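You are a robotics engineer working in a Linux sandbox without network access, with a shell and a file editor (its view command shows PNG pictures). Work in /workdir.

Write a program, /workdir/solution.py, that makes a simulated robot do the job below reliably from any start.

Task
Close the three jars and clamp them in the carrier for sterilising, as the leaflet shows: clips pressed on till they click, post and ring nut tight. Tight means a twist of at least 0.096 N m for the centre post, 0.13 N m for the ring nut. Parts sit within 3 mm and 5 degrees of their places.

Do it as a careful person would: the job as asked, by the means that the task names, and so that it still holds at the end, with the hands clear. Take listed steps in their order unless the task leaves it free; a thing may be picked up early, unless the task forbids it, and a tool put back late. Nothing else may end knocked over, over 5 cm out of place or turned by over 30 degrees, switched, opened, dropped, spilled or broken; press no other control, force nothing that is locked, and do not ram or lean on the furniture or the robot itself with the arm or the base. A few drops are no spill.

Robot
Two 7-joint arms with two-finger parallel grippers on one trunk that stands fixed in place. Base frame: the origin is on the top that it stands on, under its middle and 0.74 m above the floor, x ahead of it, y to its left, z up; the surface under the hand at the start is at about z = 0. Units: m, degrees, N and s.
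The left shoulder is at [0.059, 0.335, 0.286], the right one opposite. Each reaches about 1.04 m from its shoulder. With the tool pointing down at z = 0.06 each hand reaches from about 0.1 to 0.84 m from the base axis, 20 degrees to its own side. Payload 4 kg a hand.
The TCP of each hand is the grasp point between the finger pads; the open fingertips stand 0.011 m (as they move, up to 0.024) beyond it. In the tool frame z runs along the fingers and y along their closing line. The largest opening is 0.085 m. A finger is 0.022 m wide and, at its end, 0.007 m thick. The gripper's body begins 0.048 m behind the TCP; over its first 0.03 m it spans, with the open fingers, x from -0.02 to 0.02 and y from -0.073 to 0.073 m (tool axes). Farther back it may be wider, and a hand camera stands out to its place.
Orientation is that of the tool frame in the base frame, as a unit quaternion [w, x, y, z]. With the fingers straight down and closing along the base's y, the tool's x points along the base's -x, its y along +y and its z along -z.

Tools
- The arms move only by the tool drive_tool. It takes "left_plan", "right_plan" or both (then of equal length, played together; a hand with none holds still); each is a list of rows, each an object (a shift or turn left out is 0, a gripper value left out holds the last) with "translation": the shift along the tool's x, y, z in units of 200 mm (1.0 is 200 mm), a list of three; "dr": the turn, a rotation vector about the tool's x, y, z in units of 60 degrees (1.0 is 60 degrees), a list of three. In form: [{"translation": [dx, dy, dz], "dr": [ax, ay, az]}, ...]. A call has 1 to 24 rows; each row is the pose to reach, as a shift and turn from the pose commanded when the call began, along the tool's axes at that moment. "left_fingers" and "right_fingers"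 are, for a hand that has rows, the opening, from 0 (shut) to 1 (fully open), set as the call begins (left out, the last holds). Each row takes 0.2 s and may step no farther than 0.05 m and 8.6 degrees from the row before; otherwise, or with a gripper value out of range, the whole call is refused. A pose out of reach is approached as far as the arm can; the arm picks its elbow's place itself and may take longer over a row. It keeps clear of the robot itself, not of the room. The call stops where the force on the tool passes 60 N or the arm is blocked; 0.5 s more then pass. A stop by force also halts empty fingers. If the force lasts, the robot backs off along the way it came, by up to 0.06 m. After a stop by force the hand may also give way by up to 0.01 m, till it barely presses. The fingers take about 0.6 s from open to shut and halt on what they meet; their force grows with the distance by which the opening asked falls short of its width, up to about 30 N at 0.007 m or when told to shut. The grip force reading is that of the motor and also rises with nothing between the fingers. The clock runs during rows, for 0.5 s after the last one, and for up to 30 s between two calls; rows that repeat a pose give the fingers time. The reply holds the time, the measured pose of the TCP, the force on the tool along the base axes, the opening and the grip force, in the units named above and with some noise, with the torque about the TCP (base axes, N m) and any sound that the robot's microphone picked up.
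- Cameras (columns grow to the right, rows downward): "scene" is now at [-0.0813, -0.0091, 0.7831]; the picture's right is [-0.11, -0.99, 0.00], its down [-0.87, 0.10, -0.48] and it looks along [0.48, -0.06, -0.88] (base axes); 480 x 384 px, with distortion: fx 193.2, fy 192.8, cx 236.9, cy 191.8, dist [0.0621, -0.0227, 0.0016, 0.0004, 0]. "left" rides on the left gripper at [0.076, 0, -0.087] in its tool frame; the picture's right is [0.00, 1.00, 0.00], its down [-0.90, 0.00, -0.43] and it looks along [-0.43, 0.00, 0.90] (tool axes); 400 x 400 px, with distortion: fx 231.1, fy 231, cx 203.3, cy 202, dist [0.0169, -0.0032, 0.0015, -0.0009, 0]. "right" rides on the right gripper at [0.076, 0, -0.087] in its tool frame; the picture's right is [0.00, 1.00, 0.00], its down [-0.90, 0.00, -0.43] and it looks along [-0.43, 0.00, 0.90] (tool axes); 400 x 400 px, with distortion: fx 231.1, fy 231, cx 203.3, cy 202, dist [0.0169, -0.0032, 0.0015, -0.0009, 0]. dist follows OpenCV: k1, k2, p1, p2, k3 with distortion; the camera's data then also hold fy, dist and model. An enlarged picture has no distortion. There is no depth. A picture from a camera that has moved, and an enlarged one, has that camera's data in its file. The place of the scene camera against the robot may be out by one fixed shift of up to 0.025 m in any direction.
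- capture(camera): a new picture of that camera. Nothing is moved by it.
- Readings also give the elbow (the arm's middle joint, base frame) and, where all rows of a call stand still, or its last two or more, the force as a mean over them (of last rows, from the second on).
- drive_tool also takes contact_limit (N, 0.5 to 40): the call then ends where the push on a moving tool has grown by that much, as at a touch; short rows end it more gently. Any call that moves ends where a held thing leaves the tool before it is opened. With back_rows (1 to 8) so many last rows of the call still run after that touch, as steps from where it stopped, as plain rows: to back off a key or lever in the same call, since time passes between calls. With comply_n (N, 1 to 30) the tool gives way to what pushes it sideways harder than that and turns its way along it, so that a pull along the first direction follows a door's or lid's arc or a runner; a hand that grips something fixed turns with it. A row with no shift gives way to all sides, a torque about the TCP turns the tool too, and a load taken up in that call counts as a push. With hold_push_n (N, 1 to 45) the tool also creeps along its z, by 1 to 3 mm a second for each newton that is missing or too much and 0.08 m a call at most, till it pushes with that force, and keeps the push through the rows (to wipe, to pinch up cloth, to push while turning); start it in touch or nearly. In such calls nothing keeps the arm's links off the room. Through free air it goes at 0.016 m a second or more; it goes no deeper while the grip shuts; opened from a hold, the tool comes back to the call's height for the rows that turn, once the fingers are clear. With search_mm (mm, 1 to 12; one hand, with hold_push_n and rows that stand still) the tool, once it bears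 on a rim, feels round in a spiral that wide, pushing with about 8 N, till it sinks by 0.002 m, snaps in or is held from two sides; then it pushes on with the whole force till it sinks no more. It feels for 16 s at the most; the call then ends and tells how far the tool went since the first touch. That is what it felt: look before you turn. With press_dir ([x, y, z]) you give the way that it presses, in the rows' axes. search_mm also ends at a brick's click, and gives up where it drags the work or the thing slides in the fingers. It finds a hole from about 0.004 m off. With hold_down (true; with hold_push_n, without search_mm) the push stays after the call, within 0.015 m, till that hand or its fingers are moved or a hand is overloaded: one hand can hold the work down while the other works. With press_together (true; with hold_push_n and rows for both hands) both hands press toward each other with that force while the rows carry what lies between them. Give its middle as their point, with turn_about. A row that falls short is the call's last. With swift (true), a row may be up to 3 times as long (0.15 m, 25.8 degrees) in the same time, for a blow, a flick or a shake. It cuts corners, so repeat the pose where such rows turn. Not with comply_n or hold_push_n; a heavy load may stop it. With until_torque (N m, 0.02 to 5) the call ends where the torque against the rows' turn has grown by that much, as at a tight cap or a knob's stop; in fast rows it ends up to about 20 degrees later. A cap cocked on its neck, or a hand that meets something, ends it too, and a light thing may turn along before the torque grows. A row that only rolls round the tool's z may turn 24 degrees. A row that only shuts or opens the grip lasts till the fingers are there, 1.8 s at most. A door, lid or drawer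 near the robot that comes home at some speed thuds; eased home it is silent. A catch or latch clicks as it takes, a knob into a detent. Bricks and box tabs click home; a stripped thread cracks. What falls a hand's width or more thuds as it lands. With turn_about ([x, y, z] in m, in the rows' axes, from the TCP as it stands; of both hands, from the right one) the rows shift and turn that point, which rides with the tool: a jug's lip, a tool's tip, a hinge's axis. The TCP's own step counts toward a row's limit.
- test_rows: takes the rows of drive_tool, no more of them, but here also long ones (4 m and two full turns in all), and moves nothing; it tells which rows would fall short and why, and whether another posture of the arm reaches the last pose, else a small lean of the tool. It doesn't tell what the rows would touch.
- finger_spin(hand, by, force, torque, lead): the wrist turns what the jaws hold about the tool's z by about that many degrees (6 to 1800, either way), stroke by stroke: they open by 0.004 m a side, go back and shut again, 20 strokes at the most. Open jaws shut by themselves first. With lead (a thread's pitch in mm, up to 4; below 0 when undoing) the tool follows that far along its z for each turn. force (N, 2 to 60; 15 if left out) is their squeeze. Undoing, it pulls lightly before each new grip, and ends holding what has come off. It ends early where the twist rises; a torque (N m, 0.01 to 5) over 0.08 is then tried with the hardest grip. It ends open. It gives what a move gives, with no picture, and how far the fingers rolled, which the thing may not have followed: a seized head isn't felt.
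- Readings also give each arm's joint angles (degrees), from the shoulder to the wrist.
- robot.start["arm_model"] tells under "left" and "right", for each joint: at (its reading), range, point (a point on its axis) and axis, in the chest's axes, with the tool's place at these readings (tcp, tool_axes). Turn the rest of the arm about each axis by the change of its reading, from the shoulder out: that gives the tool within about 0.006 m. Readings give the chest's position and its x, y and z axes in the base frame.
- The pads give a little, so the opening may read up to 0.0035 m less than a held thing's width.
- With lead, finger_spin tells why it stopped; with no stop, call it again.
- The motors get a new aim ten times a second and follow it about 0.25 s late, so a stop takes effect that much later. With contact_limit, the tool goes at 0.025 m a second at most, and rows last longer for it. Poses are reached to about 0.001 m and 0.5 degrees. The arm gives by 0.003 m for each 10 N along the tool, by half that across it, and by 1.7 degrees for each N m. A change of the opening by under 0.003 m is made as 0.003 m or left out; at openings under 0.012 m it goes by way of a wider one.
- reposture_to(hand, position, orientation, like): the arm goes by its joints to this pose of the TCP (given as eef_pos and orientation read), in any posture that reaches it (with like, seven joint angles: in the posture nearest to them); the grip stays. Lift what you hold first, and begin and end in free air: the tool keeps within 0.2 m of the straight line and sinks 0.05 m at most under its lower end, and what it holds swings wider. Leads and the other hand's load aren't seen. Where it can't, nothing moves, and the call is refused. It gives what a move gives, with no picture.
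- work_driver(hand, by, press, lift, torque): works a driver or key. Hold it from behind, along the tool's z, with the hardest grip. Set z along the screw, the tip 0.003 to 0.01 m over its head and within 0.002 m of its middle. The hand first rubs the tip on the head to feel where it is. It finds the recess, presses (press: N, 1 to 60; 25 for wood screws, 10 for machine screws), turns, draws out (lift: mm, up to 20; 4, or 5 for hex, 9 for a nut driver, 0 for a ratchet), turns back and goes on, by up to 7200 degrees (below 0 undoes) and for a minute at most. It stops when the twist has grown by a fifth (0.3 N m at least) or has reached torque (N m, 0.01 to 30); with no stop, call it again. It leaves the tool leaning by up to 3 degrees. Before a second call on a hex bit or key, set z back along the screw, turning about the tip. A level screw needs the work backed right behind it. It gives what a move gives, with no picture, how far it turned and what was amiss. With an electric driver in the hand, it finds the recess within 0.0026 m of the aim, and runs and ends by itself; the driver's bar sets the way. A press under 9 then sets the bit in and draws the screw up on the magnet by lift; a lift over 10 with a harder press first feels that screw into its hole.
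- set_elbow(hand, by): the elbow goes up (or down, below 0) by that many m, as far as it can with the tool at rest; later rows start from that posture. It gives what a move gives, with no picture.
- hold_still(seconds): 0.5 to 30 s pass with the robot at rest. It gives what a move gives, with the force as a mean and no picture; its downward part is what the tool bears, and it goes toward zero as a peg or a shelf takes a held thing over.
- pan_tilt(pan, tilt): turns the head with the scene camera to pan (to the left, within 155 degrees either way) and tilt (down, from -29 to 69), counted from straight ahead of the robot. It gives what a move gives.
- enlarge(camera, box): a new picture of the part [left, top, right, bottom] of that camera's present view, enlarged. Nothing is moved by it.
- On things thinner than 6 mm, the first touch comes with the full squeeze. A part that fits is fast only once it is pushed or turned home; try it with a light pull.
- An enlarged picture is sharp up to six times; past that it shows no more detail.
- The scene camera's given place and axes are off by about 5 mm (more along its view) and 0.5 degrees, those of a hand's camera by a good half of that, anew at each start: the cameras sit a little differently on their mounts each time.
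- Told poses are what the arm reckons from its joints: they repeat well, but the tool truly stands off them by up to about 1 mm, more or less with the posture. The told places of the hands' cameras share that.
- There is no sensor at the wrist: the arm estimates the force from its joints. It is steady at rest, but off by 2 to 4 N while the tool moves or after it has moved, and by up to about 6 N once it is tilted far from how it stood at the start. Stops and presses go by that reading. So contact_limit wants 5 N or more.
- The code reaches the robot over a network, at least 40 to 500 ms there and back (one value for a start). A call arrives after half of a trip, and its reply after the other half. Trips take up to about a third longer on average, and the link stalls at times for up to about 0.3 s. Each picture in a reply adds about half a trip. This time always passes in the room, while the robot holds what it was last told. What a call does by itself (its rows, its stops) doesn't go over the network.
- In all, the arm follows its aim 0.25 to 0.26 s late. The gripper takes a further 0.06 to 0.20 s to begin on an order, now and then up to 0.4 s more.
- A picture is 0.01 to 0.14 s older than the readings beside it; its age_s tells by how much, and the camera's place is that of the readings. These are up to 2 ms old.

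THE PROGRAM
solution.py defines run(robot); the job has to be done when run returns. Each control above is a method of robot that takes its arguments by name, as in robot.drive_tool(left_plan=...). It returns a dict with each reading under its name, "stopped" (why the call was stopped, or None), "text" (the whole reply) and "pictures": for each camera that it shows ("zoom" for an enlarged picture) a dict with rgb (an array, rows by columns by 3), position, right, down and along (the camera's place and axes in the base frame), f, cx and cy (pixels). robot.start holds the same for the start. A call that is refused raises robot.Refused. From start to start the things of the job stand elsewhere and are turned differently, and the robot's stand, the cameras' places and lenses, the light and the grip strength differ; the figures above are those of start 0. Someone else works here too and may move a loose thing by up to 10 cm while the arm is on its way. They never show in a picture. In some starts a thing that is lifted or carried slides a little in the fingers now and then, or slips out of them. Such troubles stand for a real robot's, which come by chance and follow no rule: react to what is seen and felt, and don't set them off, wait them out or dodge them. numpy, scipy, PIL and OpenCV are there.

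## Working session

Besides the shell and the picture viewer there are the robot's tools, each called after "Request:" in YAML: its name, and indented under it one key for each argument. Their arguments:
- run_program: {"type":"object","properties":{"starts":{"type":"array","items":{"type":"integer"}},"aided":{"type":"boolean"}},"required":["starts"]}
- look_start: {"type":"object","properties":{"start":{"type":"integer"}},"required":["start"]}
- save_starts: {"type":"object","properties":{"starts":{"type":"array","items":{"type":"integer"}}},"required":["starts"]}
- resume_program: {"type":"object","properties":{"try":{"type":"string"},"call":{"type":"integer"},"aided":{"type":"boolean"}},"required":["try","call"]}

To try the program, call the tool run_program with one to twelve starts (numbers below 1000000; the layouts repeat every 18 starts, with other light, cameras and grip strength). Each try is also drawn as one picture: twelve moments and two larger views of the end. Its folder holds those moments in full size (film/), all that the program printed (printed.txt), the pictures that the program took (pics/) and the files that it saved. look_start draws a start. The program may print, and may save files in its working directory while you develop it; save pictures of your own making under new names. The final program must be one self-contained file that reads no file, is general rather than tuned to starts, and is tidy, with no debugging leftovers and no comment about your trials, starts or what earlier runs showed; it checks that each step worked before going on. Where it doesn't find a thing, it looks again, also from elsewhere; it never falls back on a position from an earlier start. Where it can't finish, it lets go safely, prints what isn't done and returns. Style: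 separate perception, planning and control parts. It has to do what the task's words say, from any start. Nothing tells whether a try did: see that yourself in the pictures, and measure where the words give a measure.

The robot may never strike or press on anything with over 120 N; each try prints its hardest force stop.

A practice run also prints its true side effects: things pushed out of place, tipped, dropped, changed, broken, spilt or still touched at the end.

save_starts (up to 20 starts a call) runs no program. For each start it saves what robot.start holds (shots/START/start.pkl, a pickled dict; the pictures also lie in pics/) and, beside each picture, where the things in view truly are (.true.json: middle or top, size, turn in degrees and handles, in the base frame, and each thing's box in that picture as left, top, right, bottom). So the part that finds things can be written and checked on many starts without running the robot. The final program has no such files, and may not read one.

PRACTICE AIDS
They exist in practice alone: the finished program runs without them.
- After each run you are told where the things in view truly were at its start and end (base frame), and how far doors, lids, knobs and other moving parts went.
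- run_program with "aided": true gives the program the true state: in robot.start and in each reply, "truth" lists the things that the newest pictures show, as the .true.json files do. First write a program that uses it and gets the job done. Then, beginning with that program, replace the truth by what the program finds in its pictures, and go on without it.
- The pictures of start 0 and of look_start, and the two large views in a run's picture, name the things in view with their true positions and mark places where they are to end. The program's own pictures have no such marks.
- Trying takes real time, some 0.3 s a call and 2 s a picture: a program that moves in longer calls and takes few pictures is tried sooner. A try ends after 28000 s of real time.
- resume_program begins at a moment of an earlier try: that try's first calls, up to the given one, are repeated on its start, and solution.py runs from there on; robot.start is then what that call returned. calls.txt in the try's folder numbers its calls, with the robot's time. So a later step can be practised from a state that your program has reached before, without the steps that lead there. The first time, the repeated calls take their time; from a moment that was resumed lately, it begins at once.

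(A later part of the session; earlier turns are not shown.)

```bash
cd /workdir && cat src/46_grips.py src/48_moves.py
```

```text
# ======================================================================================
# Planning: grips
# ======================================================================================

DOWN = np.diag([-1.0, 1, -1, 1])
BACK_OFF = 0.045


def backed_off(tool, distance=BACK_OFF):
    return tool @ shift(0, 0, -distance)


def lifted(pose, height):
    return shift(0, 0, height) @ pose


def pitch(tools):
    return angle_between(tools[..., :3, 2], -Z)


class Grip:
    """A way to hold a kind of part: the tool's pose in the part's frame, and the width between the pads.

    seats tells whether the part can be fitted to its place with this grip. approach is the tool's pose before
    the fingers close; where it differs, they turn the part in line as they do.
    """

    def __init__(self, fingertips, width, seats, cost):
        self.pose = self.approach = backed_off(fingertips, fingertip(width))
        self.width, self.opening, self.seats, self.cost = width, min(width + 12 * MM, FULL_OPENING), seats, cost

    def askew(self, axis, angle):
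        twin = copy.copy(self)
        twin.approach = self.pose @ turned_about(np.eye(4), (fingertip(self.width) - 6 * MM) * Z, axis, angle)
        twin.opening, twin.cost = self.opening + 0.35 * MM * angle, self.cost + 5 * angle
        return twin

    def fits_round(self, kind):
        """Whether the open hand comes in without touching the part."""
        way = np.array([inverse(backed_off(self.approach, back)) for back in (0, 0.01, 0.02)])
        return nearest(empty_hand(self.opening).solids, carry(way, kind.surface)).min() > 2 * MM


def grip_family(width, tips, turns=range(0, 360, 15), axes=np.eye(4), seats=False, cost=0):
    """Grips from above some axes, closing along their y and turned about their z.

    Each tip gives the tool's lean towards x and the x and z of the fingertips; lengths are in millimetres.
    """
    return [Grip(axes @ turn(Z, angle) @ shift(x * MM, 0, z * MM) @ turn(Y, lean) @ DOWN, width * MM, seats, cost)
            for angle in turns for lean, x, z in tips]


def both_ways(*tips):
    return [(side * lean, side * x, z) for lean, x, z in tips for side in ((1, -1) if lean else (1,))]


def leg_pinches():
    """Grips on one leg of a clip, from its edge or its tip; they get it out of a corner."""
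    tips = [(lean, 11 * np.cos(np.radians(lean)) - 22.5, 11 * np.sin(np.radians(lean)) - 5.5) for lean in range(0, 91, 15)]
    tips += [(-15, -9, -2.7), (-30, -6, 0)]
    return [grip for leg, side, flip in itertools.product((1, -1), repeat=3) for grip in grip_family(
        3.6, [(flip * lean, flip * x, z) for lean, x, z in tips], (90 - 90 * flip,),
        frame(leg * 32.2 * MM * X, -side * X, side * Y), cost=150)]


ALONG_X, ALONG_Y = (90, 270), (0, 180)
TAB_TIPS = [(0, 44.5, -4), (-15, 45.1, -1.2), (-25, 45.5, 0.6), (-29, 45.5, 1.4), (-35, 45.5, 2.5)]
GRIPS = {
    POST: grip_family(18, [(0, 0, 70)], seats=True) + grip_family(18, [(35, 1, 66), (45, 0, 66), (55, -1, 66), (90, -7, 55)]),
    JAR: grip_family(62, [(0, 0, 58)], seats=True) + grip_family(62, both_ways((15, 0, 59)), seats=True, cost=40)
    + grip_family(55, [(40, 0, 20), (47, -3, 22), (55, -5, 26)] + both_ways((70, -8, 30), (90, -8, 36), (110, -8, 40))),
    SEAL: grip_family(10, TAB_TIPS, (0,), seats=True)
    + grip_family(10, [(-lean, -x, z) for lean, x, z in TAB_TIPS], (180,), seats=True, cost=60)
    + grip_family(10, [(0, 44.5, 0.7), (-15, 44, 3.5)], (0,), seats=True, cost=400)
    + grip_family(10, [(0, -44.5, 0.7), (15, -44, 3.5)], (180,), seats=True, cost=460),
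    LID: grip_family(61.4, [(0, 0, 2.5)], seats=True)
    + grip_family(61.4, both_ways((15, -3, 5), (25, -4, 6.7), (35, -5, 8.5), (45, -5.5, 10)), seats=True, cost=60),
    CLIP: grip_family(18, [(0, 0, 28.8)], ALONG_X, seats=True)
    + grip_family(68, both_ways((35, 3.5, 12), (45, 2.3, 12), (55, 0.8, 13), (70, -1.7, 16), (90, -5.5, 15), (110, -1.7, 16)), ALONG_X)
    + grip_family(18, both_ways((35, 3.5, 32.3), (45, 2.3, 34.8), (90, -5.5, 40.5)), ALONG_X, cost=40)
    + grip_family(14, both_ways((0, 0, 20), (15, 0, 21), (30, 0, 22), (45, 0, 22)), ALONG_Y)
    + [grip for side in (1, -1) for grip in grip_family(
        14, both_ways((0, 0, -5.5), (15, 0, -2.7), (28, 0, -0.4)), ALONG_Y, shift(0, 0, 33 * MM) @ turn(X, side * 90))]
    + leg_pinches(),
    HOLDER: grip_family(28, both_ways((0, 0, 5.5), (15, 0, 8.2)), seats=True),
    NUT: grip_family(6.4, [(0, 0, 19)], ALONG_Y, seats=True) + grip_family(6.4, both_ways((25, 0, 32)), ALONG_Y)
    + grip_family(27.8, both_ways((75, -3, 7.5), (90, -6, 7), (105, -4, 6)), range(0, 360, 10)),
}
SEAL_PRESSES = [grip_family(52, [(0, 0, 2.5)], (side * 45, side * 225)) for side in (1, -1)]
SAFE_LEANS = {NUT: (0, 12, 22), JAR: (0, 10)}


@functools.cache
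def skew_grips(kind):
    """Grips that come in askew on the thin places of a kind, for where there is no room for any other."""
    grips = [grip.askew(turn(Y, way)[:3, 0], angle) for grip in GRIPS[kind] if grip.width < 15 * MM
             for angle in (18, 33) for way in range(0, 360, 45)]
    return [grip for grip in grips if grip.fits_round(kind)]


# ======================================================================================
# Planning: the assembly and the moves that build it
# ======================================================================================

ANY_YAW = range(0, 360, 15)
MAX_PITCH, MAX_SLOPE = 60, 32
GRIP_ROOM = 2.5 * MM


class Seat:
    """The place of one part: an offset from its base, and the yaws it may have, in the carrier's axes.

    rise is the height above that place at which the part comes clear of it. Lengths are given in millimetres.
    """

    def __init__(self, kind, carrier, base, offset, rise, yaws=ANY_YAW):
        self.kind, self.carrier, self.base, self.yaws = kind, carrier, base, yaws
        self.offset, self.rise, self.part = np.array(offset) * MM, rise * MM, None

    def support(self):
        return self.base.part if self.base else self.carrier

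    def poses(self):
        origin = frame(self.support().pose[:3, 3], self.carrier.pose[:3, 1], Z) @ shift(self.offset)
        return np.array([origin @ turn(Z, yaw) for yaw in self.yaws])

    def nearest_pose(self, pose):
        """The pose on the seat that is turned most like a given one."""
        if self.yaws is ANY_YAW:
            return frame(self.poses()[0, :3, 3], pose[:3, 1], Z)
        return min(self.poses(), key=lambda goal: gap(pose, goal)[1])


def assembly(carrier):
    """The seats, in the order of the leaflet."""
    post = Seat(POST, carrier, None, (0, 0, 14.3), 14.7)
    jars = [Seat(JAR, carrier, None, ring[:3, 3] / MM + 8.7 * Z, 14) for ring in RING_PLACES]
    holder = Seat(HOLDER, carrier, post, (0, 0, 98.5), 25.8, (0, 120, 240))
    return [post, *jars,
            *(Seat(SEAL, carrier, jar, (0, 0, 70.5), 9.5, [bearing(jar.offset)]) for jar in jars),
            *(Seat(LID, carrier, jar, (0, 0, 73), 7) for jar in jars),
            *(Seat(CLIP, carrier, jar, (0, 0, 63), 25, (30, 210)) for jar in jars),
            holder, Seat(NUT, carrier, holder, (0, 0, 16.2), 10.6)]


def way_in(kind, goal):
    """The poses through which a part comes to its seat, to be let go in the last of them.

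    A seal fits too closely to go on level. With its far side tipped up, its inner edge by the tab is
    hooked against the jar's neck; that leaves all the play to the far side, which is then rolled down.
    Last, it draws the jar back to the middle of its ring.
    """
    if kind is not SEAL:
        return [goal]
    return [goal @ shift((23.1 + outward) * MM, 0, height * MM) @ turn(Y, lean) @ shift(-23.1 * MM, 0, 0)
            for outward, height, lean in ((3.5, 13.5, 12), (3.5, 4, 12), (-2.3, 3.2, 12), (-2.3, 1.3, 0), (0.3, 1.3, 0))]


def way_down(goal, grip, seat=None):
    """The tool's poses as it sets a part down, on its seat or on the board, and draws back."""
    tools = (way_in(seat.kind, goal) if seat else [goal]) @ grip
    return [lifted(goal @ grip, seat.rise + 0.016 if seat else 0.02), *tools, backed_off(tools[-1])]


def resting_on(kind, attitude, spot):
    """The pose in which a kind, turned as given, has its middle over a spot and touches that spot's level."""
    pose = shift(spot) @ attitude @ shift(-kind.middle)
    return lifted(pose, spot[2] - carry(pose, kind.hull)[:, 2].min())


def come_to_rest(kind, pose):
    """The pose that a part takes on the board once it is let go: that of the nearest of its rests."""
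    up = max((pose[:3, :3] @ (rest * (side, side, 1)) for rest in kind.rests for side in (1, -1)), key=lambda up: up[2])
    attitude = turn(np.cross(up, Z), angle_between(up, Z)) @ shift(-pose[:3, 3]) @ pose
    return resting_on(kind, attitude, np.r_[carry(pose, kind.middle)[:2], BOARD_TOP])


def with_up(up):
    """Attitudes, turned all ways, in which a direction of a part points up."""
    return [turn(Z, yaw) @ inverse(frame(np.zeros(3), np.cross(up, Z + 0.1 * X), up)) for yaw in range(0, 360, 30)]


def spun_level(part):
    """A part's pose, where it is round spun about its axis till its y is level."""
    if part.kind.period or part.tilt() < 3:
        return part.pose
    return frame(part.pose[:3, 3], np.cross(Z, part.pose[:3, 2]), part.pose[:3, 2])


class Move:
    """An arm comes along a way, takes a part with a grip and sets it down at one of the goals, maybe on a seat."""

    def __init__(self, arm, part, grip, way, goals, cost, seat):
        self.arm, self.part, self.grip, self.way = arm, part, grip, way
        self.goals, self.cost, self.seat = goals, cost, seat


class Planner:
    """Finds the next move that brings a part nearer to its seat. It rates no more than PATIENCE poses for each way."""

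    PATIENCE = 2500
    SPOTS = np.r_[grid(ticks(-0.125, 0.125, 0.05), (-0.27, -0.23, -0.19, -0.15, 0.15, 0.19, 0.23), (BOARD_TOP,)),
                  grid((-0.115,), (-0.1, -0.05, 0, 0.05, 0.1), (BOARD_TOP,))]

    def __init__(self, space):
        self.space, self.failed, self.rated, self.patience = space, [], {}, self.PATIENCE

    def shun(self, move):
        """Makes moves dear that take or leave a part much as this one did."""
        self.failed += [(move.arm, move.way[2]), (move.arm, move.goals[0] @ move.grip.pose)]

    def failures(self, arm, tools):
        return sum((norm(tools[:, :3, 3] - tool[:3, 3]) < 0.03) & (turns_between(tools, tool) < 25)
                   for other, tool in self.failed if other is arm)

    def usable(self, arm, tools):
        """Whether the hand points far enough down, closes nearly level and is within reach."""
        level = np.abs(tools[:, 2, 1]) < np.sin(np.radians(MAX_SLOPE))
        return (pitch(tools) < MAX_PITCH) & level & arm.kinematics.within_reach(tools)

    def grip_room(self, part, grip, tool):
        """The least clearance of the hand as it closes, lifts and comes in."""
        room = self.space.hand_room(np.array([tool, lifted(tool, 0.02)]), empty_hand(grip.width), [part]).min()
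        if room < GRIP_ROOM:
            return room
        way = np.array([backed_off(tool, back) for back in (0, 0.015, 0.03, BACK_OFF)])
        return min(room, self.space.hand_room(way, empty_hand(grip.opening), [part]).min())

    def rate(self, arm, part, grip, tool):
        """The hand's clearance with a grip at a pose, and the arm's stances for it."""
        key = arm, part, grip.width, *np.round(tool[:3].ravel(), 4)
        if key not in self.rated:
            room = self.grip_room(part, grip, tool)
            self.rated[key] = room, arm.router.stances(tool) if room > GRIP_ROOM else (np.zeros((0, 7)), np.zeros(0))
            self.patience -= 1
        return self.rated[key]

    def holds(self, arm, part, grips, tools, costs, posture):
        """Ways to hold a part with the tool in some poses, each with its grip: (cost, index, posture).

        They are rated in batches, the likelier ones first, and each batch is given with its best first.
        """
        def rated(indices):
            for index in itertools.takewhile(lambda _: self.patience > 0, indices):
                room, stances = self.rate(arm, part, grips[index], tools[index])
                effort, taken = easiest(stances, posture)
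                if np.isfinite(effort):
                    yield costs[index] + 15000 * max(0, 0.009 - room) + 0.7 * effort, index, taken

        costs = costs + 0.5 * pitch(tools) + 300 * np.abs(tools[:, 2, 1]) + 200 * self.failures(arm, tools)
        order = np.argsort(costs + 0.3 * turns_between(tools, arm.kinematics.forward(posture[None])[0][0]))
        self.patience -= 0.5
        holds = rated(order[self.usable(arm, tools)[order]])
        while batch := sorted(itertools.islice(holds, 14), key=lambda hold: hold[0]):
            yield from batch

    def picks(self, arm, part, grips):
        """The grips with which an arm can take a part: (cost, grip, posture)."""
        part.pose = spun_level(part)
        tools = part.pose @ np.reshape([grip.approach for grip in grips], (-1, 4, 4))
        for cost, index, posture in self.holds(arm, part, grips, tools, np.array([grip.cost for grip in grips]), arm.posture):
            yield cost, grips[index], posture

    def places(self, arm, part, grip, goals, posture, seat):
        """The goals at which a part so held can be set down: (cost, index)."""
        costs = 3 * angle_between(goals[:, :3, 2], Z) + 1500 * np.maximum(0, -self.space.aside(arm, goals[:, :3, 3]))
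        for cost, index, _ in self.holds(arm, part, [grip] * len(goals), goals @ grip.pose, costs, posture):
            if arm.router.can_follow(way_down(goals[index], grip.pose, seat)):
                yield cost, index

    def way_to(self, part, grip):
        """The tool's poses as it comes from above the clutter, takes a part and lifts it."""
        tool = part.pose @ grip.approach
        height = self.space.clutter() + 5 * MM - empty_hand(grip.opening).lowest(backed_off(tool)[None])[0]
        return [lifted(backed_off(tool), max(height, 0)), backed_off(tool), tool, lifted(tool, 0.03)]

    def can_take(self, arm, part, grip, way):
        """Whether the arm can go all the way, and the part has room to turn in line with the fingers."""
        turned = carry(way[2] @ inverse(grip.pose), part.kind.outline)
        return nearest(self.space.ground + self.space.furniture, turned).min() > -3 * MM and arm.router.can_follow(way)

    def moves(self, arm, part, grips, goals, seat=None, leads_on=lambda index: True):
        """Moves that bring a part to a goal, on a seat or else to one from which it can be taken further."""
        for cost, grip, posture in self.picks(arm, part, grips):
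            way = self.way_to(part, grip)
            if self.can_take(arm, part, grip, way):
                places = (place for place in self.places(arm, part, grip, goals, posture, seat) if leads_on(place[1]))
                for extra, first in itertools.islice(places, 1):
                    others = (goals[index] for _, index in itertools.islice(places, 3))
                    yield Move(arm, part, grip, way, itertools.chain([goals[first]], others), cost + extra, seat)

    def spots(self, arm, part):
        """A few free places on the board, well apart, where an arm works at ease."""
        spots = carry(self.space.board, self.SPOTS)
        room = nearest(self.space.solids([part]), spots + 0.01 * Z)
        room = np.minimum(room, self.space.furniture_room(spots) - 0.04) - part.kind.radius
        free = (room > 0.012) & (norm((spots - arm.kinematics.shoulder)[:, :2]) > 0.3)
        order = np.argsort(norm(self.SPOTS - (0.01, 0.2 * arm.sign, 0)) - 6 * np.minimum(room, 0.04))
        chosen = []
        for spot in spots[order[free[order]]]:
            if all(norm(spot - other) > 0.07 for other in chosen):
                chosen.append(spot)
        return chosen[:5]

    def seating(self, arm, part, seat):
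        return self.moves(arm, part, [grip for grip in GRIPS[part.kind] if grip.seats], seat.poses(), seat)

    def relocation(self, arm, part, seat, grips, attitudes, next_ways):
        """Moves to a spot on the board, in one of some attitudes, from which one of some ways leads on."""
        @functools.cache
        def leads_on(index):
            pose, part.pose = part.pose, come_to_rest(part.kind, goals[index])
            found = any(any(way(self.space.arms_for(part.middle(), arm)[0], part, seat)) for way in next_ways)
            part.pose = pose
            return found

        goals = [resting_on(part.kind, attitude, spot) for spot in self.spots(arm, part) for attitude in attitudes]
        return self.moves(arm, part, grips, np.reshape(goals, (-1, 4, 4)), leads_on=leads_on)

    def standing_up(self, arm, part, seat):
        """Moves that leave a part standing, or leaning so little that it comes to stand."""
        attitudes = [turn(Z, yaw) @ turn(heading(way), lean) for lean in SAFE_LEANS.get(part.kind, (0,))
                     for way in range(0, 360, 30 if lean else 360) for yaw in range(0, 360, 30)]
        return self.relocation(arm, part, seat, GRIPS[part.kind], attitudes, [self.seating])

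    def laying_aside(self, arm, part, seat, grips=None, further=()):
        """Moves that leave a part lying flat, or else as it lies now, but so that it can be seated or stood up next."""
        flat = [attitude for rest in part.kind.rests[1:2] if abs(rest[2]) < 0.5
                for side in (1, -1) for attitude in with_up(rest * (side, side, 1))]
        for attitudes in (flat, with_up(part.pose[2, :3])):
            yield from self.relocation(arm, part, seat, GRIPS[part.kind] if grips is None else grips, attitudes,
                                       further or [self.seating, self.standing_up])

    def fetching(self, arm, part, seat):
        """Moves that only get a part into the open, where it can be turned as needed."""
        return self.laying_aside(arm, part, seat, further=[self.laying_aside])

    def digging_out(self, arm, part, seat):
        return self.laying_aside(arm, part, seat, skew_grips(part.kind), [self.standing_up, self.laying_aside])

    def next_move(self, seat):
        """The simplest move for any of the loose parts that belong on a seat; one that lies on the carrier goes first."""
        self.rated.clear()
        parts = self.space.loose(seat.kind)
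        parts = [part for part in parts if norm((part.middle() - seat.carrier.middle())[:2]) < CARRIER.radius] or parts
        stages = (self.seating,), (self.standing_up, self.laying_aside, self.fetching), (self.digging_out,)
        for choice, way in (pair for ways in stages for pair in itertools.product((0, 1), ways)):
            moves = []
            for part in parts:
                self.patience = self.PATIENCE
                moves += itertools.islice(way(self.space.arms_for(part.middle())[choice], part, seat), 3)
            if moves:
                move, self.patience = min(moves, key=lambda move: move.cost), self.PATIENCE
                move.goals = list(move.goals)
                return move
        raise Unreachable(f"no {seat.kind.name} can be reached")
```

```bash
cd /workdir && cat src/50_arm.py src/70_handler.py
```

```text
# ======================================================================================
# Control: one arm
# ======================================================================================

def read_pose(position, orientation):
    pose = shift(position)
    pose[:3, :3] = Rotation.from_quat(np.roll(orientation, -1)).as_matrix()
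    return pose


class Link:
    """The connection to the robot; it keeps the newest readings and counts the clicks that were heard."""

    def __init__(self, robot):
        self.robot, self.readings, self.at_rest, self.clicks = robot, robot.start, True, 0

    def call(self, name, **arguments):
        try:
            reply = getattr(self.robot, name)(**arguments)
        except self.robot.Refused as refusal:
            raise Unreachable(f"{name} was refused: {refusal}") from refusal
        self.clicks += "snap" in reply["text"]
        if "left_eef_pos" in reply:
            self.readings, self.at_rest = reply, name == "hold_still"
        return reply

    def settle(self):
        """Lets the arms come fully to rest, so that the readings stay true."""
        if not self.at_rest:
            self.call("hold_still", seconds=0.5)


class Arm:
    """Moves one arm. aim is the pose last commanded, tool the pose last measured."""

    MAX_ROWS = 24

    def __init__(self, link, side):
        self.link, self.side, self.sign = link, side, 1 if side == "left" else -1
        start = link.robot.start
        chest = frame(start["chest position"], *start["chest axes"][1:])
        self.kinematics = Kinematics(start["arm_model"][side], chest)
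        self.aim = self.tool
        self.load = Load(FULL_OPENING)
        self.camera = Camera(start["pictures"][side], self.tool)
        self.router, self.resting, self.rest_posture = None, False, self.posture

    def reading(self, name):
        return np.array(self.link.readings[f"{self.side}_{name}"])

    @property
    def tool(self):
        return read_pose(self.reading("eef_pos"), self.reading("orientation"))

    @property
    def posture(self):
        return self.reading("joint angles")

    @property
    def opening(self):
        return float(self.reading("opening"))

    def holds(self, width):
        """Whether the fingers press on something of about this width."""
        return -4.5 * MM < self.opening - width < 3 * MM and self.reading("gripper_force") > 8

    def drive(self, poses, opening=None, **options):
        """Runs through poses as rows, till the arm is stopped or falls short, and returns the last reply."""
        for first in range(0, len(poses), self.MAX_ROWS):
            batch = poses[first:first + self.MAX_ROWS]
            options[f"{self.side}_plan"] = [
                {"translation": (carry(inverse(self.aim), pose[:3, 3]) / 0.2).tolist(),
                 "dr": (turn_vector(self.aim, pose) / 60).tolist()} for pose in batch]
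            if opening is not None:
                options[f"{self.side}_fingers"] = float(np.clip(opening / FULL_OPENING, 0, 1))
            reply = self.link.call("drive_tool", **options)
            self.aim = batch[-1]
            distance, angle = gap(self.aim, self.tool)
            if reply["stopped"] or "hold_push_n" in options or distance > 4 * MM or angle > 2:
                self.aim = self.tool
                break
        return reply

    def move(self, pose, step=0.04, settle=0, **options):
        return self.drive(list(line(self.aim, pose, step)) + [pose] * settle, **options)

    def stay(self, rows=2, **options):
        return self.drive([self.aim] * rows, **options)

    def wind(self, point, angle, step, lead=0.0, **options):
        """Turns the tool clockwise round the vertical through a point, by step in each row, sinking by lead for each turn."""
        angles = np.linspace(0, angle, int(np.ceil(abs(angle) / step)) + 1)[1:]
        return self.drive([lifted(turned_about(self.aim, point, -Z, turned), -lead * turned / 360) for turned in angles], **options)

    def spin(self, angle, lead, **options):
        """Spins a round thing between the fingers; returns the angle and whether its twist ended that."""
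        reply = self.link.call("finger_spin", hand=self.side, by=angle, force=20, lead=np.sign(angle) * lead / MM, **options)
        self.aim = self.tool
        return reply["fingers rolled"], bool(reply["stopped"])

    def swing(self, posture):
        """Goes to a posture by the joints, in stretches short enough to be taken as planned. Tells if it got there."""
        start = self.posture
        count = int(np.abs((posture - start) * [1, 1, 1, 1, 1, 1, 0.25]).max() / 35) + 1
        for between in np.linspace(start, posture, count + 1)[1:]:
            pose = self.kinematics.forward(between[None])[0][0]
            quaternion = np.roll(Rotation.from_matrix(pose[:3, :3]).as_quat(), 1)
            try:
                reply = self.link.call("reposture_to", hand=self.side, position=pose[:3, 3].tolist(),
                                       orientation=quaternion.tolist(), like=between.tolist())
            except Unreachable:
                self.router.refused.append(between)
                return False
            self.aim = self.tool if reply["stopped"] else pose
            if reply["stopped"]:
                self.router.refused.append(between)
                raise Setback(f"the {self.side} arm was stopped: {reply['stopped']}")
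            if np.abs(self.posture - between).max() > 20:
                return False
        return True

    def glide(self, path):
        """Goes along a path of poses, as long as the rest of it stays free. Tells if it got to the end."""
        while len(path):
            path = self.router.paced(path)
            rows = self.router.sure_rows(path)
            if rows and (stopped := self.drive(path[:rows])["stopped"]):
                raise Setback(f"the {self.side} arm was stopped: {stopped}")
            if not rows or gap(self.aim, path[:rows][-1])[0] > 6 * MM:
                return False
            path = path[rows:]
        return True

    def travel(self, plan):
        """Follows the route that plan gives, and asks for a new one where the arm does not move as foreseen."""
        for _ in range(4):
            route = plan()
            if not route:
                break
            if all(self.swing(where) if how == "joints" else self.glide(where) for how, where in route):
                return
        raise Unreachable(f"there is no free way for the {self.side} arm")

    def go(self, *legs, patience=Router.PATIENCE):
        """Goes to the first pose, in a posture from which the others can be reached in turn."""
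        self.travel(lambda: self.router.route(legs, self.load, patience))

    def sidestep(self, pose):
        """Goes straight to a pose nearby if the way is free, and tells if it did."""
        path = line(self.aim, pose)
        return self.router.straight(self.posture, path, self.load) is not None and self.glide(path)

    def true_up(self, pose):
        """Takes out the small error with which the arm has come to rest."""
        self.link.settle()
        distance, angle = gap(pose, self.tool)
        if distance > 0.9 * MM or angle > 0.8:
            self.aim = self.tool
            self.move(pose, settle=1)

    def set_opening(self, opening):
        self.stay(1, opening=opening)
        self.load = Load(opening)

    def close_on(self, width):
        """Closes the fingers on something of this width, and tells whether they hold it."""
        self.stay(1, opening=max(width - 0.015, 0))
        return self.holds(width)

    def shoot(self, target, radius):
        """A picture of a ball round a point, from where the hand is."""
        self.link.settle()
        reply = self.link.call("enlarge", camera=self.side, box=self.camera.window(self.tool, target, radius))
        return Picture(reply["pictures"]["zoom"], self.camera, self.tool, hand_solids(self.opening))

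    def view(self, target, radius, height, **wishes):
        """Brings the camera to a good place for a picture of a ball round a point, and takes it."""
        poses = list(itertools.islice(view_poses(self, target, radius, height, **wishes), 6))
        ways = list(itertools.product((self.router.by_rows, self.router.by_joints), poses))
        self.travel(lambda: next(filter(None, (way([pose], self.load) for way, pose in ways)), None))
        return self.shoot(target, radius)


class Crew:
    """The two arms. One works while the other rests out of its way."""

    RESTS = {"left": shift(0.08, 0.42, 0.33) @ turn(Z, 150) @ DOWN, "right": shift(0.17, -0.26, 0.44) @ turn(Z, 180) @ DOWN}

    def __init__(self, link, board):
        self.arms = [Arm(link, side) for side in self.RESTS]
        self.space = Workspace(self.arms, board)
        for arm in self.arms:
            arm.router = Router(arm, self.space)

    def at_work(self):
        return min(self.arms, key=lambda arm: arm.resting)

    def send_to_rest(self, arm):
        if not arm.resting:
            arm.go(self.space.board @ self.RESTS[arm.side], patience=4000)
            arm.resting, arm.rest_posture = True, arm.posture

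    def call_on(self, arm):
        """Has the other arm make way. If that is outside the booth, it needs all the room to come in."""
        for other in self.arms:
            if other is not arm:
                if not self.space.in_booth(other.tool[:3, 3]):
                    self.send_to_rest(arm)
                self.send_to_rest(other)
        arm.resting = False
        return arm


# ======================================================================================
# Control: picking and placing
# ======================================================================================

TOUCH = 6.0


class Handler:
    """Takes parts up and sets them down."""

    PROBES = [0 * X] + [radius * MM * heading(angle + 30 * ring) for ring, radius in enumerate((1.1, 2.2))
                        for angle in (0, 180, 60, 240, 120, 300)]

    def __init__(self, crew, lookout):
        self.crew, self.space, self.lookout = crew, crew.space, lookout

    def pick(self, move):
        """Takes the part of a move and lifts it a little."""
        arm, part, grip = self.crew.call_on(move.arm), move.part, move.grip
        arm.set_opening(grip.opening)
        arm.go(*move.way)
        self.lookout.confirm(arm, part)
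        try:
            self.close_in(arm, part, grip)
        except Setback:
            self.let_go(arm, grip.opening)
            raise
        self.lookout.measure_hold(arm, part, grip.width)
        arm.move(lifted(arm.aim, 0.025), step=0.008)
        self.check_hold(arm)

    def close_in(self, arm, part, grip):
        tool = part.pose @ grip.approach
        reply = arm.drive(polyline([arm.aim, backed_off(tool, 0.8 * BACK_OFF), tool], step=0.01), contact_limit=8)
        if reply["stopped"] and gap(arm.tool, tool)[0] > 2 * MM:
            self.lookout.doubt(tool[:3, 3])
            raise Setback(f"the hand met something on its way to the {part.kind.name}")
        arm.true_up(tool)
        if part.kind is SEAL and nearest(self.space.ground, carry(tool, arm.load.corners)).min() < 1.5 * MM:
            arm.move(lifted(tool, -4 * MM), step=1 * MM, contact_limit=TOUCH)
        if not arm.close_on(grip.width):
            part.lost = True
            raise Setback(f"the fingers did not close on the {part.kind.name}")
        part.pose = tool @ inverse(grip.pose)

    @staticmethod
    def feel_hold(arm):
        part = arm.load.part
        part.pose = arm.tool @ arm.load.hold
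        if not arm.holds(arm.load.opening):
            raise Setback(f"the {part.kind.name} has slipped out")

    def check_hold(self, arm):
        """Makes sure that the load is still in the fingers, and follows it where it has slid."""
        self.feel_hold(arm)
        self.lookout.follow_hold(arm)

    def carry_to(self, arm, goals, seat=None):
        """Brings the load above the first goal at which it can be set down, and returns that goal."""
        for goal in goals:
            with contextlib.suppress(Unreachable):
                arm.go(*way_down(goal, inverse(arm.load.hold), seat))
                self.check_hold(arm)
                return goal
        raise Setback(f"there is no free way with the {arm.load.part.kind.name}")

    def lower(self, arm, goal, force=TOUCH):
        """Lowers the load onto a goal till it touches, and returns by how much it stays above."""
        tool = goal @ inverse(arm.load.hold)
        touched = arm.move(lifted(tool, -8 * MM), step=3 * MM, contact_limit=force)["stopped"]
        self.feel_hold(arm)
        height = arm.tool[2, 3] - tool[2, 3]
        if not touched and height < -4 * MM:
            raise Setback(f"the {arm.load.part.kind.name} finds nothing to rest on")
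        return height

    @staticmethod
    def let_go(arm, opening):
        if arm.load.part:
            arm.load.part.held = False
        arm.set_opening(opening)
        arm.move(backed_off(arm.aim), step=0.015)

    def set_down(self, arm, goals):
        """Sets the load down, to be looked at again as it has come to rest."""
        part, goal = arm.load.part, self.carry_to(arm, goals)
        if self.lower(arm, goal) > 8 * MM:
            self.lookout.doubt(goal[:3, 3])
        self.let_go(arm, min(arm.load.opening + 0.02, FULL_OPENING))
        part.lost = True

    def line_up(self, move):
        """Brings the load just over its seat, by pictures of both, and returns the pose in which it is to end."""
        arm, seat = move.arm, move.seat
        self.carry_to(arm, move.goals, seat)
        self.lookout.sight(arm, seat.support())
        goal = seat.nearest_pose(arm.load.part.pose)
        above = lifted(goal, seat.rise + 4 * MM)
        arm.move(above @ inverse(arm.load.hold), step=0.008, settle=1)
        self.check_hold(arm)
        distance, angle = gap(inverse(arm.load.hold), move.grip.pose)
        if distance > 8 * MM or angle > 10:
            raise Setback(f"the {seat.kind.name} has slid too far in the fingers")
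        arm.true_up(above @ inverse(arm.load.hold))
        return goal

    def insert(self, arm, goal, slack):
        """Lowers the lined-up load to within slack of a goal, and returns by how much it stays above.

        Where it catches, it is tried a little to each side.
        """
        above = arm.aim
        for offset in self.PROBES:
            if offset.any():
                arm.drive([above, shift(offset) @ above])
            if (height := self.lower(arm, shift(offset) @ goal)) < slack:
                return height
        raise Setback(f"the {arm.load.part.kind.name} does not go down")

    def press(self, part, grips, force):
        """Bears on a part with the fingertips, held as in one of some grips, and returns by how much they stay above."""
        for arm in self.space.arms_for(part.middle()):
            for grip in sorted(grips, key=lambda grip: gap(arm.aim, part.pose @ grip.pose)[1]):
                tool = part.pose @ grip.pose
                with contextlib.suppress(Unreachable):
                    self.crew.call_on(arm).set_opening(grip.width)
                    arm.go(above := lifted(tool, 0.013), tool)
                    arm.true_up(above)
                    arm.stay(7, hold_push_n=force)
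                    height = arm.tool[2, 3] - tool[2, 3]
                    self.let_go(arm, grip.width + 4 * MM)
                    return height
        raise Unreachable(f"no hand gets over the {part.kind.name}")

    def clear_hand(self, arm):
        """After a setback: puts what the hand still holds back where it came from, or else down where it is."""
        load = arm.load
        if not load.part:
            return
        if arm.holds(load.opening):
            with contextlib.suppress(Setback):
                arm.move(lifted(arm.aim, 0.03), step=0.01, contact_limit=20)
                self.check_hold(arm)
                return self.set_down(arm, [load.origin])
        if arm.holds(load.opening):
            arm.move(lifted(arm.aim, -arm.aim[2, 3]), step=0.01, contact_limit=TOUCH)
        load.part.pose, load.part.held, load.part.lost = arm.tool @ load.hold, False, True
        arm.set_opening(min(load.opening + 0.012, FULL_OPENING))
        tools = arm.aim[None]
        if arm.load.lowest(tools)[0] < self.space.clutter() + 0.01 or self.space.hand_room(tools, arm.load)[0] < 0.025:
            arm.move(backed_off(arm.aim), step=0.015, contact_limit=10)
```

```bash
cd /workdir && cat src/60_lookout.py
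```

```text
# ======================================================================================
# Control: looking for the parts
# ======================================================================================

WIDE_REACHES = (4 * MM, 3 * MM, 2 * MM, 1 * MM, 0.6 * MM, 0.4 * MM)
LOW_LEVEL = 0.8 * BOARD_TOP
PROOF, LIKENESS = 0.72, 0.55
CLOSE, FAR = 0.255, 0.32


def find_board(link):
    """Roughly where the board lies, judged by the carrier as the head's camera shows it."""
    places = grid(ticks(0.2, 0.6, PATCH), ticks(-0.32, 0.24, PATCH), (BOARD_TOP,))
    for pan in (None, 0, -20, 20):
        if pan is not None:
            link.call("pan_tilt", pan=pan, tilt=60)
        camera = Camera(link.call("capture", camera="scene")["pictures"]["scene"])
        reply = link.call("enlarge", camera="scene", box=camera.window(np.eye(4), places.mean(0), 0.46))
        found = sightings(CARRIER, Scan([Picture(reply["pictures"]["zoom"], camera)], 4 * MM), places)
        if found and found[0][0] > 0.38:
            return shift(found[0][1][:3, 3] - CARRIER_ON_BOARD[:3, 3])
    raise Setback("the carrier is not to be seen")


def patches_round(point, reach, levels):
    across = ticks(-reach, reach, PATCH)
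    return grid(point[0] + across, point[1] + across, levels)


def slide_axes(tool):
    """Axes in which a load slips: y is the closing line, and z leads down between the pads."""
    closing = tool[:3, 1]
    return frame(tool[:3, 3], closing, closing[2] * closing - Z)


def slips(tool, pose):
    """Poses into which a load may have slipped: down between the pads, or turned about their closing line."""
    return ([shift(depth * MM * slide_axes(tool)[:3, 2]) @ pose for depth in (5, 10, 15, 20)]
            + [turned_about(pose, tool[:3, 3], tool[:3, 1], angle) for angle in (-24, -12, 12, 24)])


class Lookout:
    """Finds the parts with the hands' cameras and keeps their poses up to date."""

    TILES = [(0.19, 0.093), (0, 0.093), (-0.19, 0.093), (-0.19, 0.28), (0, 0.28), (0.19, 0.28)]
    FALSE_LEADS = 2

    def __init__(self, crew):
        self.crew, self.space = crew, crew.space
        self.carrier, self.carrier_checked = Part(CARRIER, self.space.board @ CARRIER_ON_BOARD), False
        self.carrier.fitted = self.carrier.lost = True
        self.space.parts.append(self.carrier)
        self.last_seen, self.inspected = {}, []

    def arm_for(self, point):
        return self.crew.call_on(self.space.arms_for(point)[0])

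    def views(self, arm, target, radius, height, count, yaws=itertools.repeat(range(0, 360, 30))):
        """Pictures of a ball from directions far apart, as many of them as the arm can take."""
        pictures = []
        for _, choice in zip(range(count), yaws):
            used = [unit(picture.pose[:3, 3] - target) for picture in pictures[-2:]]
            with contextlib.suppress(Setback):
                pictures.append(arm.view(target, radius, height, direction_cost=apart_from(used), yaws=choice))
        return pictures

    def blockers(self, point, without=()):
        """The solids of the parts that may hide a point."""
        return [solid for part in self.space.parts if not (part.lost or part in without)
                and norm(part.middle() - point) < part.kind.radius + 0.1 for solid in part.placed(part.kind.opaque)]

    def fit(self, part, pictures, ties, guess=None, **options):
        guess = part.pose if guess is None else guess
        return Fit(part.kind, guess, pictures, ties, blockers=self.blockers(part.middle(), [part]), **options)

    def find_carrier(self, arm):
        """Finds the carrier near where it was. If it has clearly moved, what is fitted to it has gone along."""
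        was = self.carrier.pose
        pictures = self.views(arm, was[:3, 3], 0.16, FAR, 2)
        for _, pose in sightings(CARRIER, Scan(pictures, 3 * MM), patches_round(was[:3, 3], 0.12, (BOARD_TOP,)))[:3]:
            pose = pose @ turn(Z, 120 * round(turn_vector(pose, was)[2] / 120))
            fit = Fit(CARRIER, pose, pictures, STANDING, WIDE_REACHES)
            if fit.score > 0.2:
                distance, angle = gap(was, fit.pose)
                for part in self.space.parts:
                    if part.fitted and (distance > 3 * MM or angle > 5):
                        part.pose = fit.pose @ inverse(was) @ part.pose
                self.carrier.lost, self.carrier_checked = False, True
                return
        raise Setback("the carrier is not to be seen")

    def calibrate(self, arm):
        """Finds how the hand's camera truly sits, from views of the carrier from all sides."""
        if self.carrier.lost:
            self.find_carrier(arm)
        yaws = [[arm.sign * yaw + change for change in (0, 30, -30)] for yaw in (0, 90, 180, 270)]
        pictures = self.views(arm, self.carrier.middle(), 0.105, CLOSE, 4, yaws)
        fit = Fit(CARRIER, self.carrier.pose, pictures, leeway((5, 5, 0.01), (0.01, 0.01, 5)), WIDE_REACHES, calibrate=True)
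        if fit.score < 0.3:
            arm.camera.error, self.carrier.lost = np.eye(4), True
            raise Setback("the carrier does not show clearly")
        self.carrier.pose, self.carrier_checked = fit.pose, False

    def tiles(self, arm):
        """Pictures that cover the arm's half of the table."""
        pictures = []
        for x, y in self.TILES:
            target = carry(self.space.board, (x, arm.sign * y, 0.015))
            pictures += self.views(arm, target, 0.15, FAR, 1, [range(0, 360, 90)])
        if not pictures:
            raise Setback(f"the {arm.side} camera gets no view of the table")
        arm.camera.cast = colour_cast(pictures, self.space.board)
        return pictures

    def table_patches(self):
        return carry(self.space.board, grid(ticks(-0.24, 0.32, PATCH), ticks(-0.4, 0.4, PATCH), (LOW_LEVEL,)))

    def survey(self):
        """Measures the table and finds every part on it."""
        arms = sorted(self.crew.arms, key=lambda arm: norm(arm.tool[:2, 3] - self.carrier.pose[:2, 3]))
        persist(self.find_carrier, arms[0])
        self.space.furnish(self.carrier.pose @ inverse(CARRIER_ON_BOARD))
        pictures = []
        for arm in arms:
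            persist(self.calibrate, persist(self.crew.call_on, arm))
            pictures += persist(self.tiles, arm)
        self.space.furnish(Fit(BOARD, self.carrier.pose @ inverse(CARRIER_ON_BOARD), pictures, STANDING).pose)
        with contextlib.suppress(Setback):
            self.comb(pictures, self.table_patches(), 14)

    def missing(self, kind):
        return STOCK[kind] - sum(part.kind is kind and not part.lost for part in self.space.parts)

    def vacant(self, kind, pose):
        """Whether a part could lie at a pose: in the booth, and not inside something else."""
        points, middle = carry(pose, kind.outline), carry(pose, kind.middle)
        room = np.minimum(nearest(self.space.solids() + self.space.columns, points), self.space.furniture_room(points))
        return (self.space.in_booth(middle) and (room < -1.5 * MM).mean() < 0.15
                and all(norm(part.middle() - middle) > 0.012 for part in self.space.loose(*STOCK)))

    def comb(self, pictures, places, visits):
        """Looks for the missing parts: where pictures from afar seem to show them, then at the likeliest places."""
        leads = self.follow_leads(Scan(pictures, 2.5 * MM), places)
        places = [place for place in places if self.space.in_booth(place) and self.space.furniture_room(place) > 0.01]
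        for kind in filter(self.missing, STOCK):
            for place in sorted(places, key=lambda place: -self.promise(kind, place, leads[kind]))[:visits]:
                if self.missing(kind):
                    self.inspect(kind, place)

    def comb_table(self):
        if any(map(self.missing, STOCK)):
            arms = self.space.arms_for(self.carrier.middle())
            pictures = [picture for arm in arms for picture in self.tiles(self.crew.call_on(arm))]
            self.comb(pictures, self.table_patches(), 14)

    def follow_leads(self, scan, places):
        """Examines the likeliest sightings of the missing parts from close by; returns all sightings of each kind."""
        leads, queues, nominees = {}, {}, []

        def nominate(kind):
            pose = next(queues[kind], None)
            if pose is not None:
                nominees.append(Part(kind, pose))
                self.space.parts.append(nominees[-1])
                scan.blank(nominees[-1])

        for part in self.space.standing():
            scan.blank(part)
        for kind in filter(self.missing, STOCK):
            leads[kind] = sightings(kind, scan, places)
            poses = filter(functools.partial(self.vacant, kind), (pose for _, pose in leads[kind]))
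            queues[kind] = itertools.islice(poses, self.missing(kind) + self.FALSE_LEADS)
            for _ in range(self.missing(kind)):
                nominate(kind)
        while nominees:
            hand = self.crew.at_work().tool[:3, 3]
            part = min(nominees, key=lambda part: norm(part.middle() - hand)
                       + self.space.arms_for(part.middle())[0].resting)
            nominees.remove(part)
            if not self.examine(part):
                nominate(part.kind)
        return leads

    def promise(self, kind, place, leads):
        """How likely a part lies round a place: by the sightings there, by where it or its like was, by past visits."""
        ratings = [rating for rating, pose in leads if norm((carry(pose, kind.middle) - place)[:2]) < 0.6 * PATCH]
        hints = [self.last_seen[kind]] if kind in self.last_seen else [part.middle() for part in self.space.loose(kind)]
        visits = sum(norm(place - other) < PATCH / 2 for other in self.inspected)
        return max(ratings, default=0.1) - min((norm((hint - place)[:2]) for hint in hints), default=0) - 0.3 * visits

    def inspect(self, kind, place):
        """Searches one patch from close by, also for a part that leans or lies on something."""
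        self.inspected.append(place)
        levels = [2, 9, 16, 23] + [88, 95, 102] * any(
            part.fitted and part.kind is JAR and norm((part.middle() - place)[:2]) < PATCH for part in self.space.parts)
        pictures = self.close_views(place + 0.015 * Z, PATCH)
        scan = Scan(pictures, 2 * MM)
        for part in self.space.loose(*STOCK):
            scan.blank(part)
        found = sightings(kind, scan, grid(place[:1], place[1:2], np.array(levels) * MM), (0, 13, 26))
        for pose in itertools.islice(filter(functools.partial(self.vacant, kind), (pose for _, pose in found)), 2):
            part = Part(kind, pose)
            fit = self.identify(part, pictures)
            if clarity(fit) > LIKENESS and self.missing(kind):
                self.space.parts.append(Part(kind, fit.pose))
                self.examine(self.space.parts[-1])

    def close_views(self, point, radius):
        for arm in self.space.arms_for(point):
            with contextlib.suppress(Setback):
                pictures = self.views(self.crew.call_on(arm), point, radius, CLOSE, 3)
                if len(pictures) > 1:
                    return pictures
        return []

    def identify(self, part, pictures):
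        point = np.r_[part.middle()[:2], max(part.foot(), 0.012 if part.kind is SEAL else 0.005)]
        return best_fit(part.kind, point, pictures, self.blockers(point, [part]))

    def examine(self, part):
        """Measures a part anew from close by, and tells whether it is there; if not, it is struck off."""
        kind, pictures = part.kind, self.close_views(part.middle(), part.kind.radius + 0.015)
        fit = self.identify(part, pictures) if pictures else None
        if not fit or clarity(fit) < PROOF or any(other.kind is kind and difference(kind, other.pose, fit.pose) < 4 * MM
                                                  for other in self.space.standing([part])):
            self.space.parts.remove(part)
            return False
        part.pose, part.lost = self.space.settled(kind, fit.pose), False
        on_sticks = kind is SEAL and part.tilt() < 1 and abs(part.foot() - BOARD_TOP - STICK_HEIGHT) < 1 * MM
        if on_sticks and all(norm(sticks.middle() - part.middle()) > 0.04 for sticks in self.space.loose(STICKS)):
            self.space.parts.append(Part(STICKS, part.pose))
        return True

    def find_again(self, kind):
        """Looks for the lost parts where they were, then round there, then all over the table; one of a kind is needed."""
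        if self.carrier.lost:
            self.find_carrier(self.arm_for(self.carrier.middle()))
        lost = [part for part in self.space.parts if part.lost]
        for part in lost:
            part.pose = self.space.landing(part.kind, part.pose)
        gone = [part for part in lost if not self.examine(part)]
        for part in gone:
            if self.missing(part.kind):
                self.last_seen[part.kind] = point = np.r_[part.middle()[:2], 0.015]
                pictures = self.views(self.arm_for(point), point, 0.15, FAR, 2)
                self.comb(pictures, patches_round(point, 0.12, (LOW_LEVEL,)), 6)
        if gone or not self.space.loose(kind):
            self.comb_table()
        if not self.space.loose(kind):
            raise Setback(f"no {kind.name} is to be seen")

    def doubt(self, point):
        """Has the loose parts round a point looked for again."""
        for part in self.space.loose(*STOCK):
            part.lost = norm(part.middle() - point) < 0.16

    def glance(self, part, picture):
        """Fits a part to one picture; returns the fit and the part's pose, whose height one picture does not tell."""
        fit = self.fit(part, [picture], NUDGED)
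        return fit, lifted(fit.pose, part.pose[2, 3] - fit.pose[2, 3])

    def confirm(self, arm, part):
        """Checks, from where the hand is, that a part still lies where it did, and brings its pose up to date."""
        fit, pose = self.glance(part, arm.shoot(part.middle(), part.kind.radius + 0.01))
        distance, angle = gap(part.pose, pose)
        if clarity(fit) < LIKENESS or distance > 4 * MM or angle > 5:
            part.lost = True
            raise Setback(f"the {part.kind.name} is not where it was")
        part.pose = pose

    def sight(self, arm, part):
        """Measures a part of the assembly from where the hand is, or from a little aside where the load hides it.

        If it does not show, the carrier is in doubt.
        """
        here, checked, self.carrier_checked = arm.aim, self.carrier_checked, False
        for aside in (0, 0.025, -0.025):
            if not aside or arm.sidestep(lifted(here @ shift(0, aside, 0), 0.01)):
                arm.load.part.pose = arm.tool @ arm.load.hold
                fit, pose = self.glance(part, arm.shoot(part.middle(), part.kind.radius + 0.005))
                if aside:
                    arm.move(here)
                if fit.score > 0.25 and fit.support > 40:
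                    part.pose = pose
                    return
        if not checked:
            self.carrier.lost = True
            raise Setback("the carrier is not where it was")

    def fit_load(self, arm, picture, guess):
        return self.fit(arm.load.part, [picture], leeway((1.5, 0.3, 10), (1, 6, 1), slide_axes(arm.tool)), guess)

    def measure_hold(self, arm, part, width):
        """Measures a part that the fingers have closed on, while its support still tells its height and lean."""
        picture = arm.shoot(part.middle(), part.kind.radius + 0.01)
        part.pose, part.held = self.glance(part, picture)[1], True
        arm.load = Load(width, part, inverse(arm.tool) @ part.pose, part.pose)
        fit = self.fit_load(arm, picture, part.pose)
        arm.load.seen, arm.load.clarity = inverse(arm.tool) @ fit.pose, clarity(fit)

    def follow_hold(self, arm):
        """Where the load has clearly moved in the picture, moves its hold by as much."""
        load, part = arm.load, arm.load.part
        picture = arm.shoot(part.middle(), part.kind.radius + 0.015)
        still = self.fit(part, [picture], leeway(0.1, 0.1), arm.tool @ load.seen, reaches=Fit.REACHES[-1:])
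        slid = self.fit_load(arm, picture, still.guess)
        if clarity(slid) < 0.75 * load.clarity:
            slid = max([slid] + [self.fit_load(arm, picture, guess) for guess in slips(arm.tool, still.guess)], key=clarity)
        if clarity(slid) > max(1.2 * clarity(still), LIKENESS):
            seen = inverse(arm.tool) @ slid.pose
            arm.load = load.slid(seen)
            part.pose = arm.tool @ arm.load.hold

    def shows_in_place(self, part, pictures):
        fit = self.fit(part, pictures, leeway(4, 6))
        distance, angle = gap(part.pose, fit.pose)
        return fit.score > 0.4 and distance < 5 * MM and angle < 3.5

    def check_seat(self, part):
        """Makes sure that a part just let go lies as it should; in doubt, it is looked at from all sides."""
        ball = part.middle(), part.kind.radius + 0.01
        if not (self.shows_in_place(part, [self.crew.at_work().shoot(*ball)])
                or self.shows_in_place(part, self.close_views(*ball))):
            raise Setback(f"the {part.kind.name} does not lie as it should")
```

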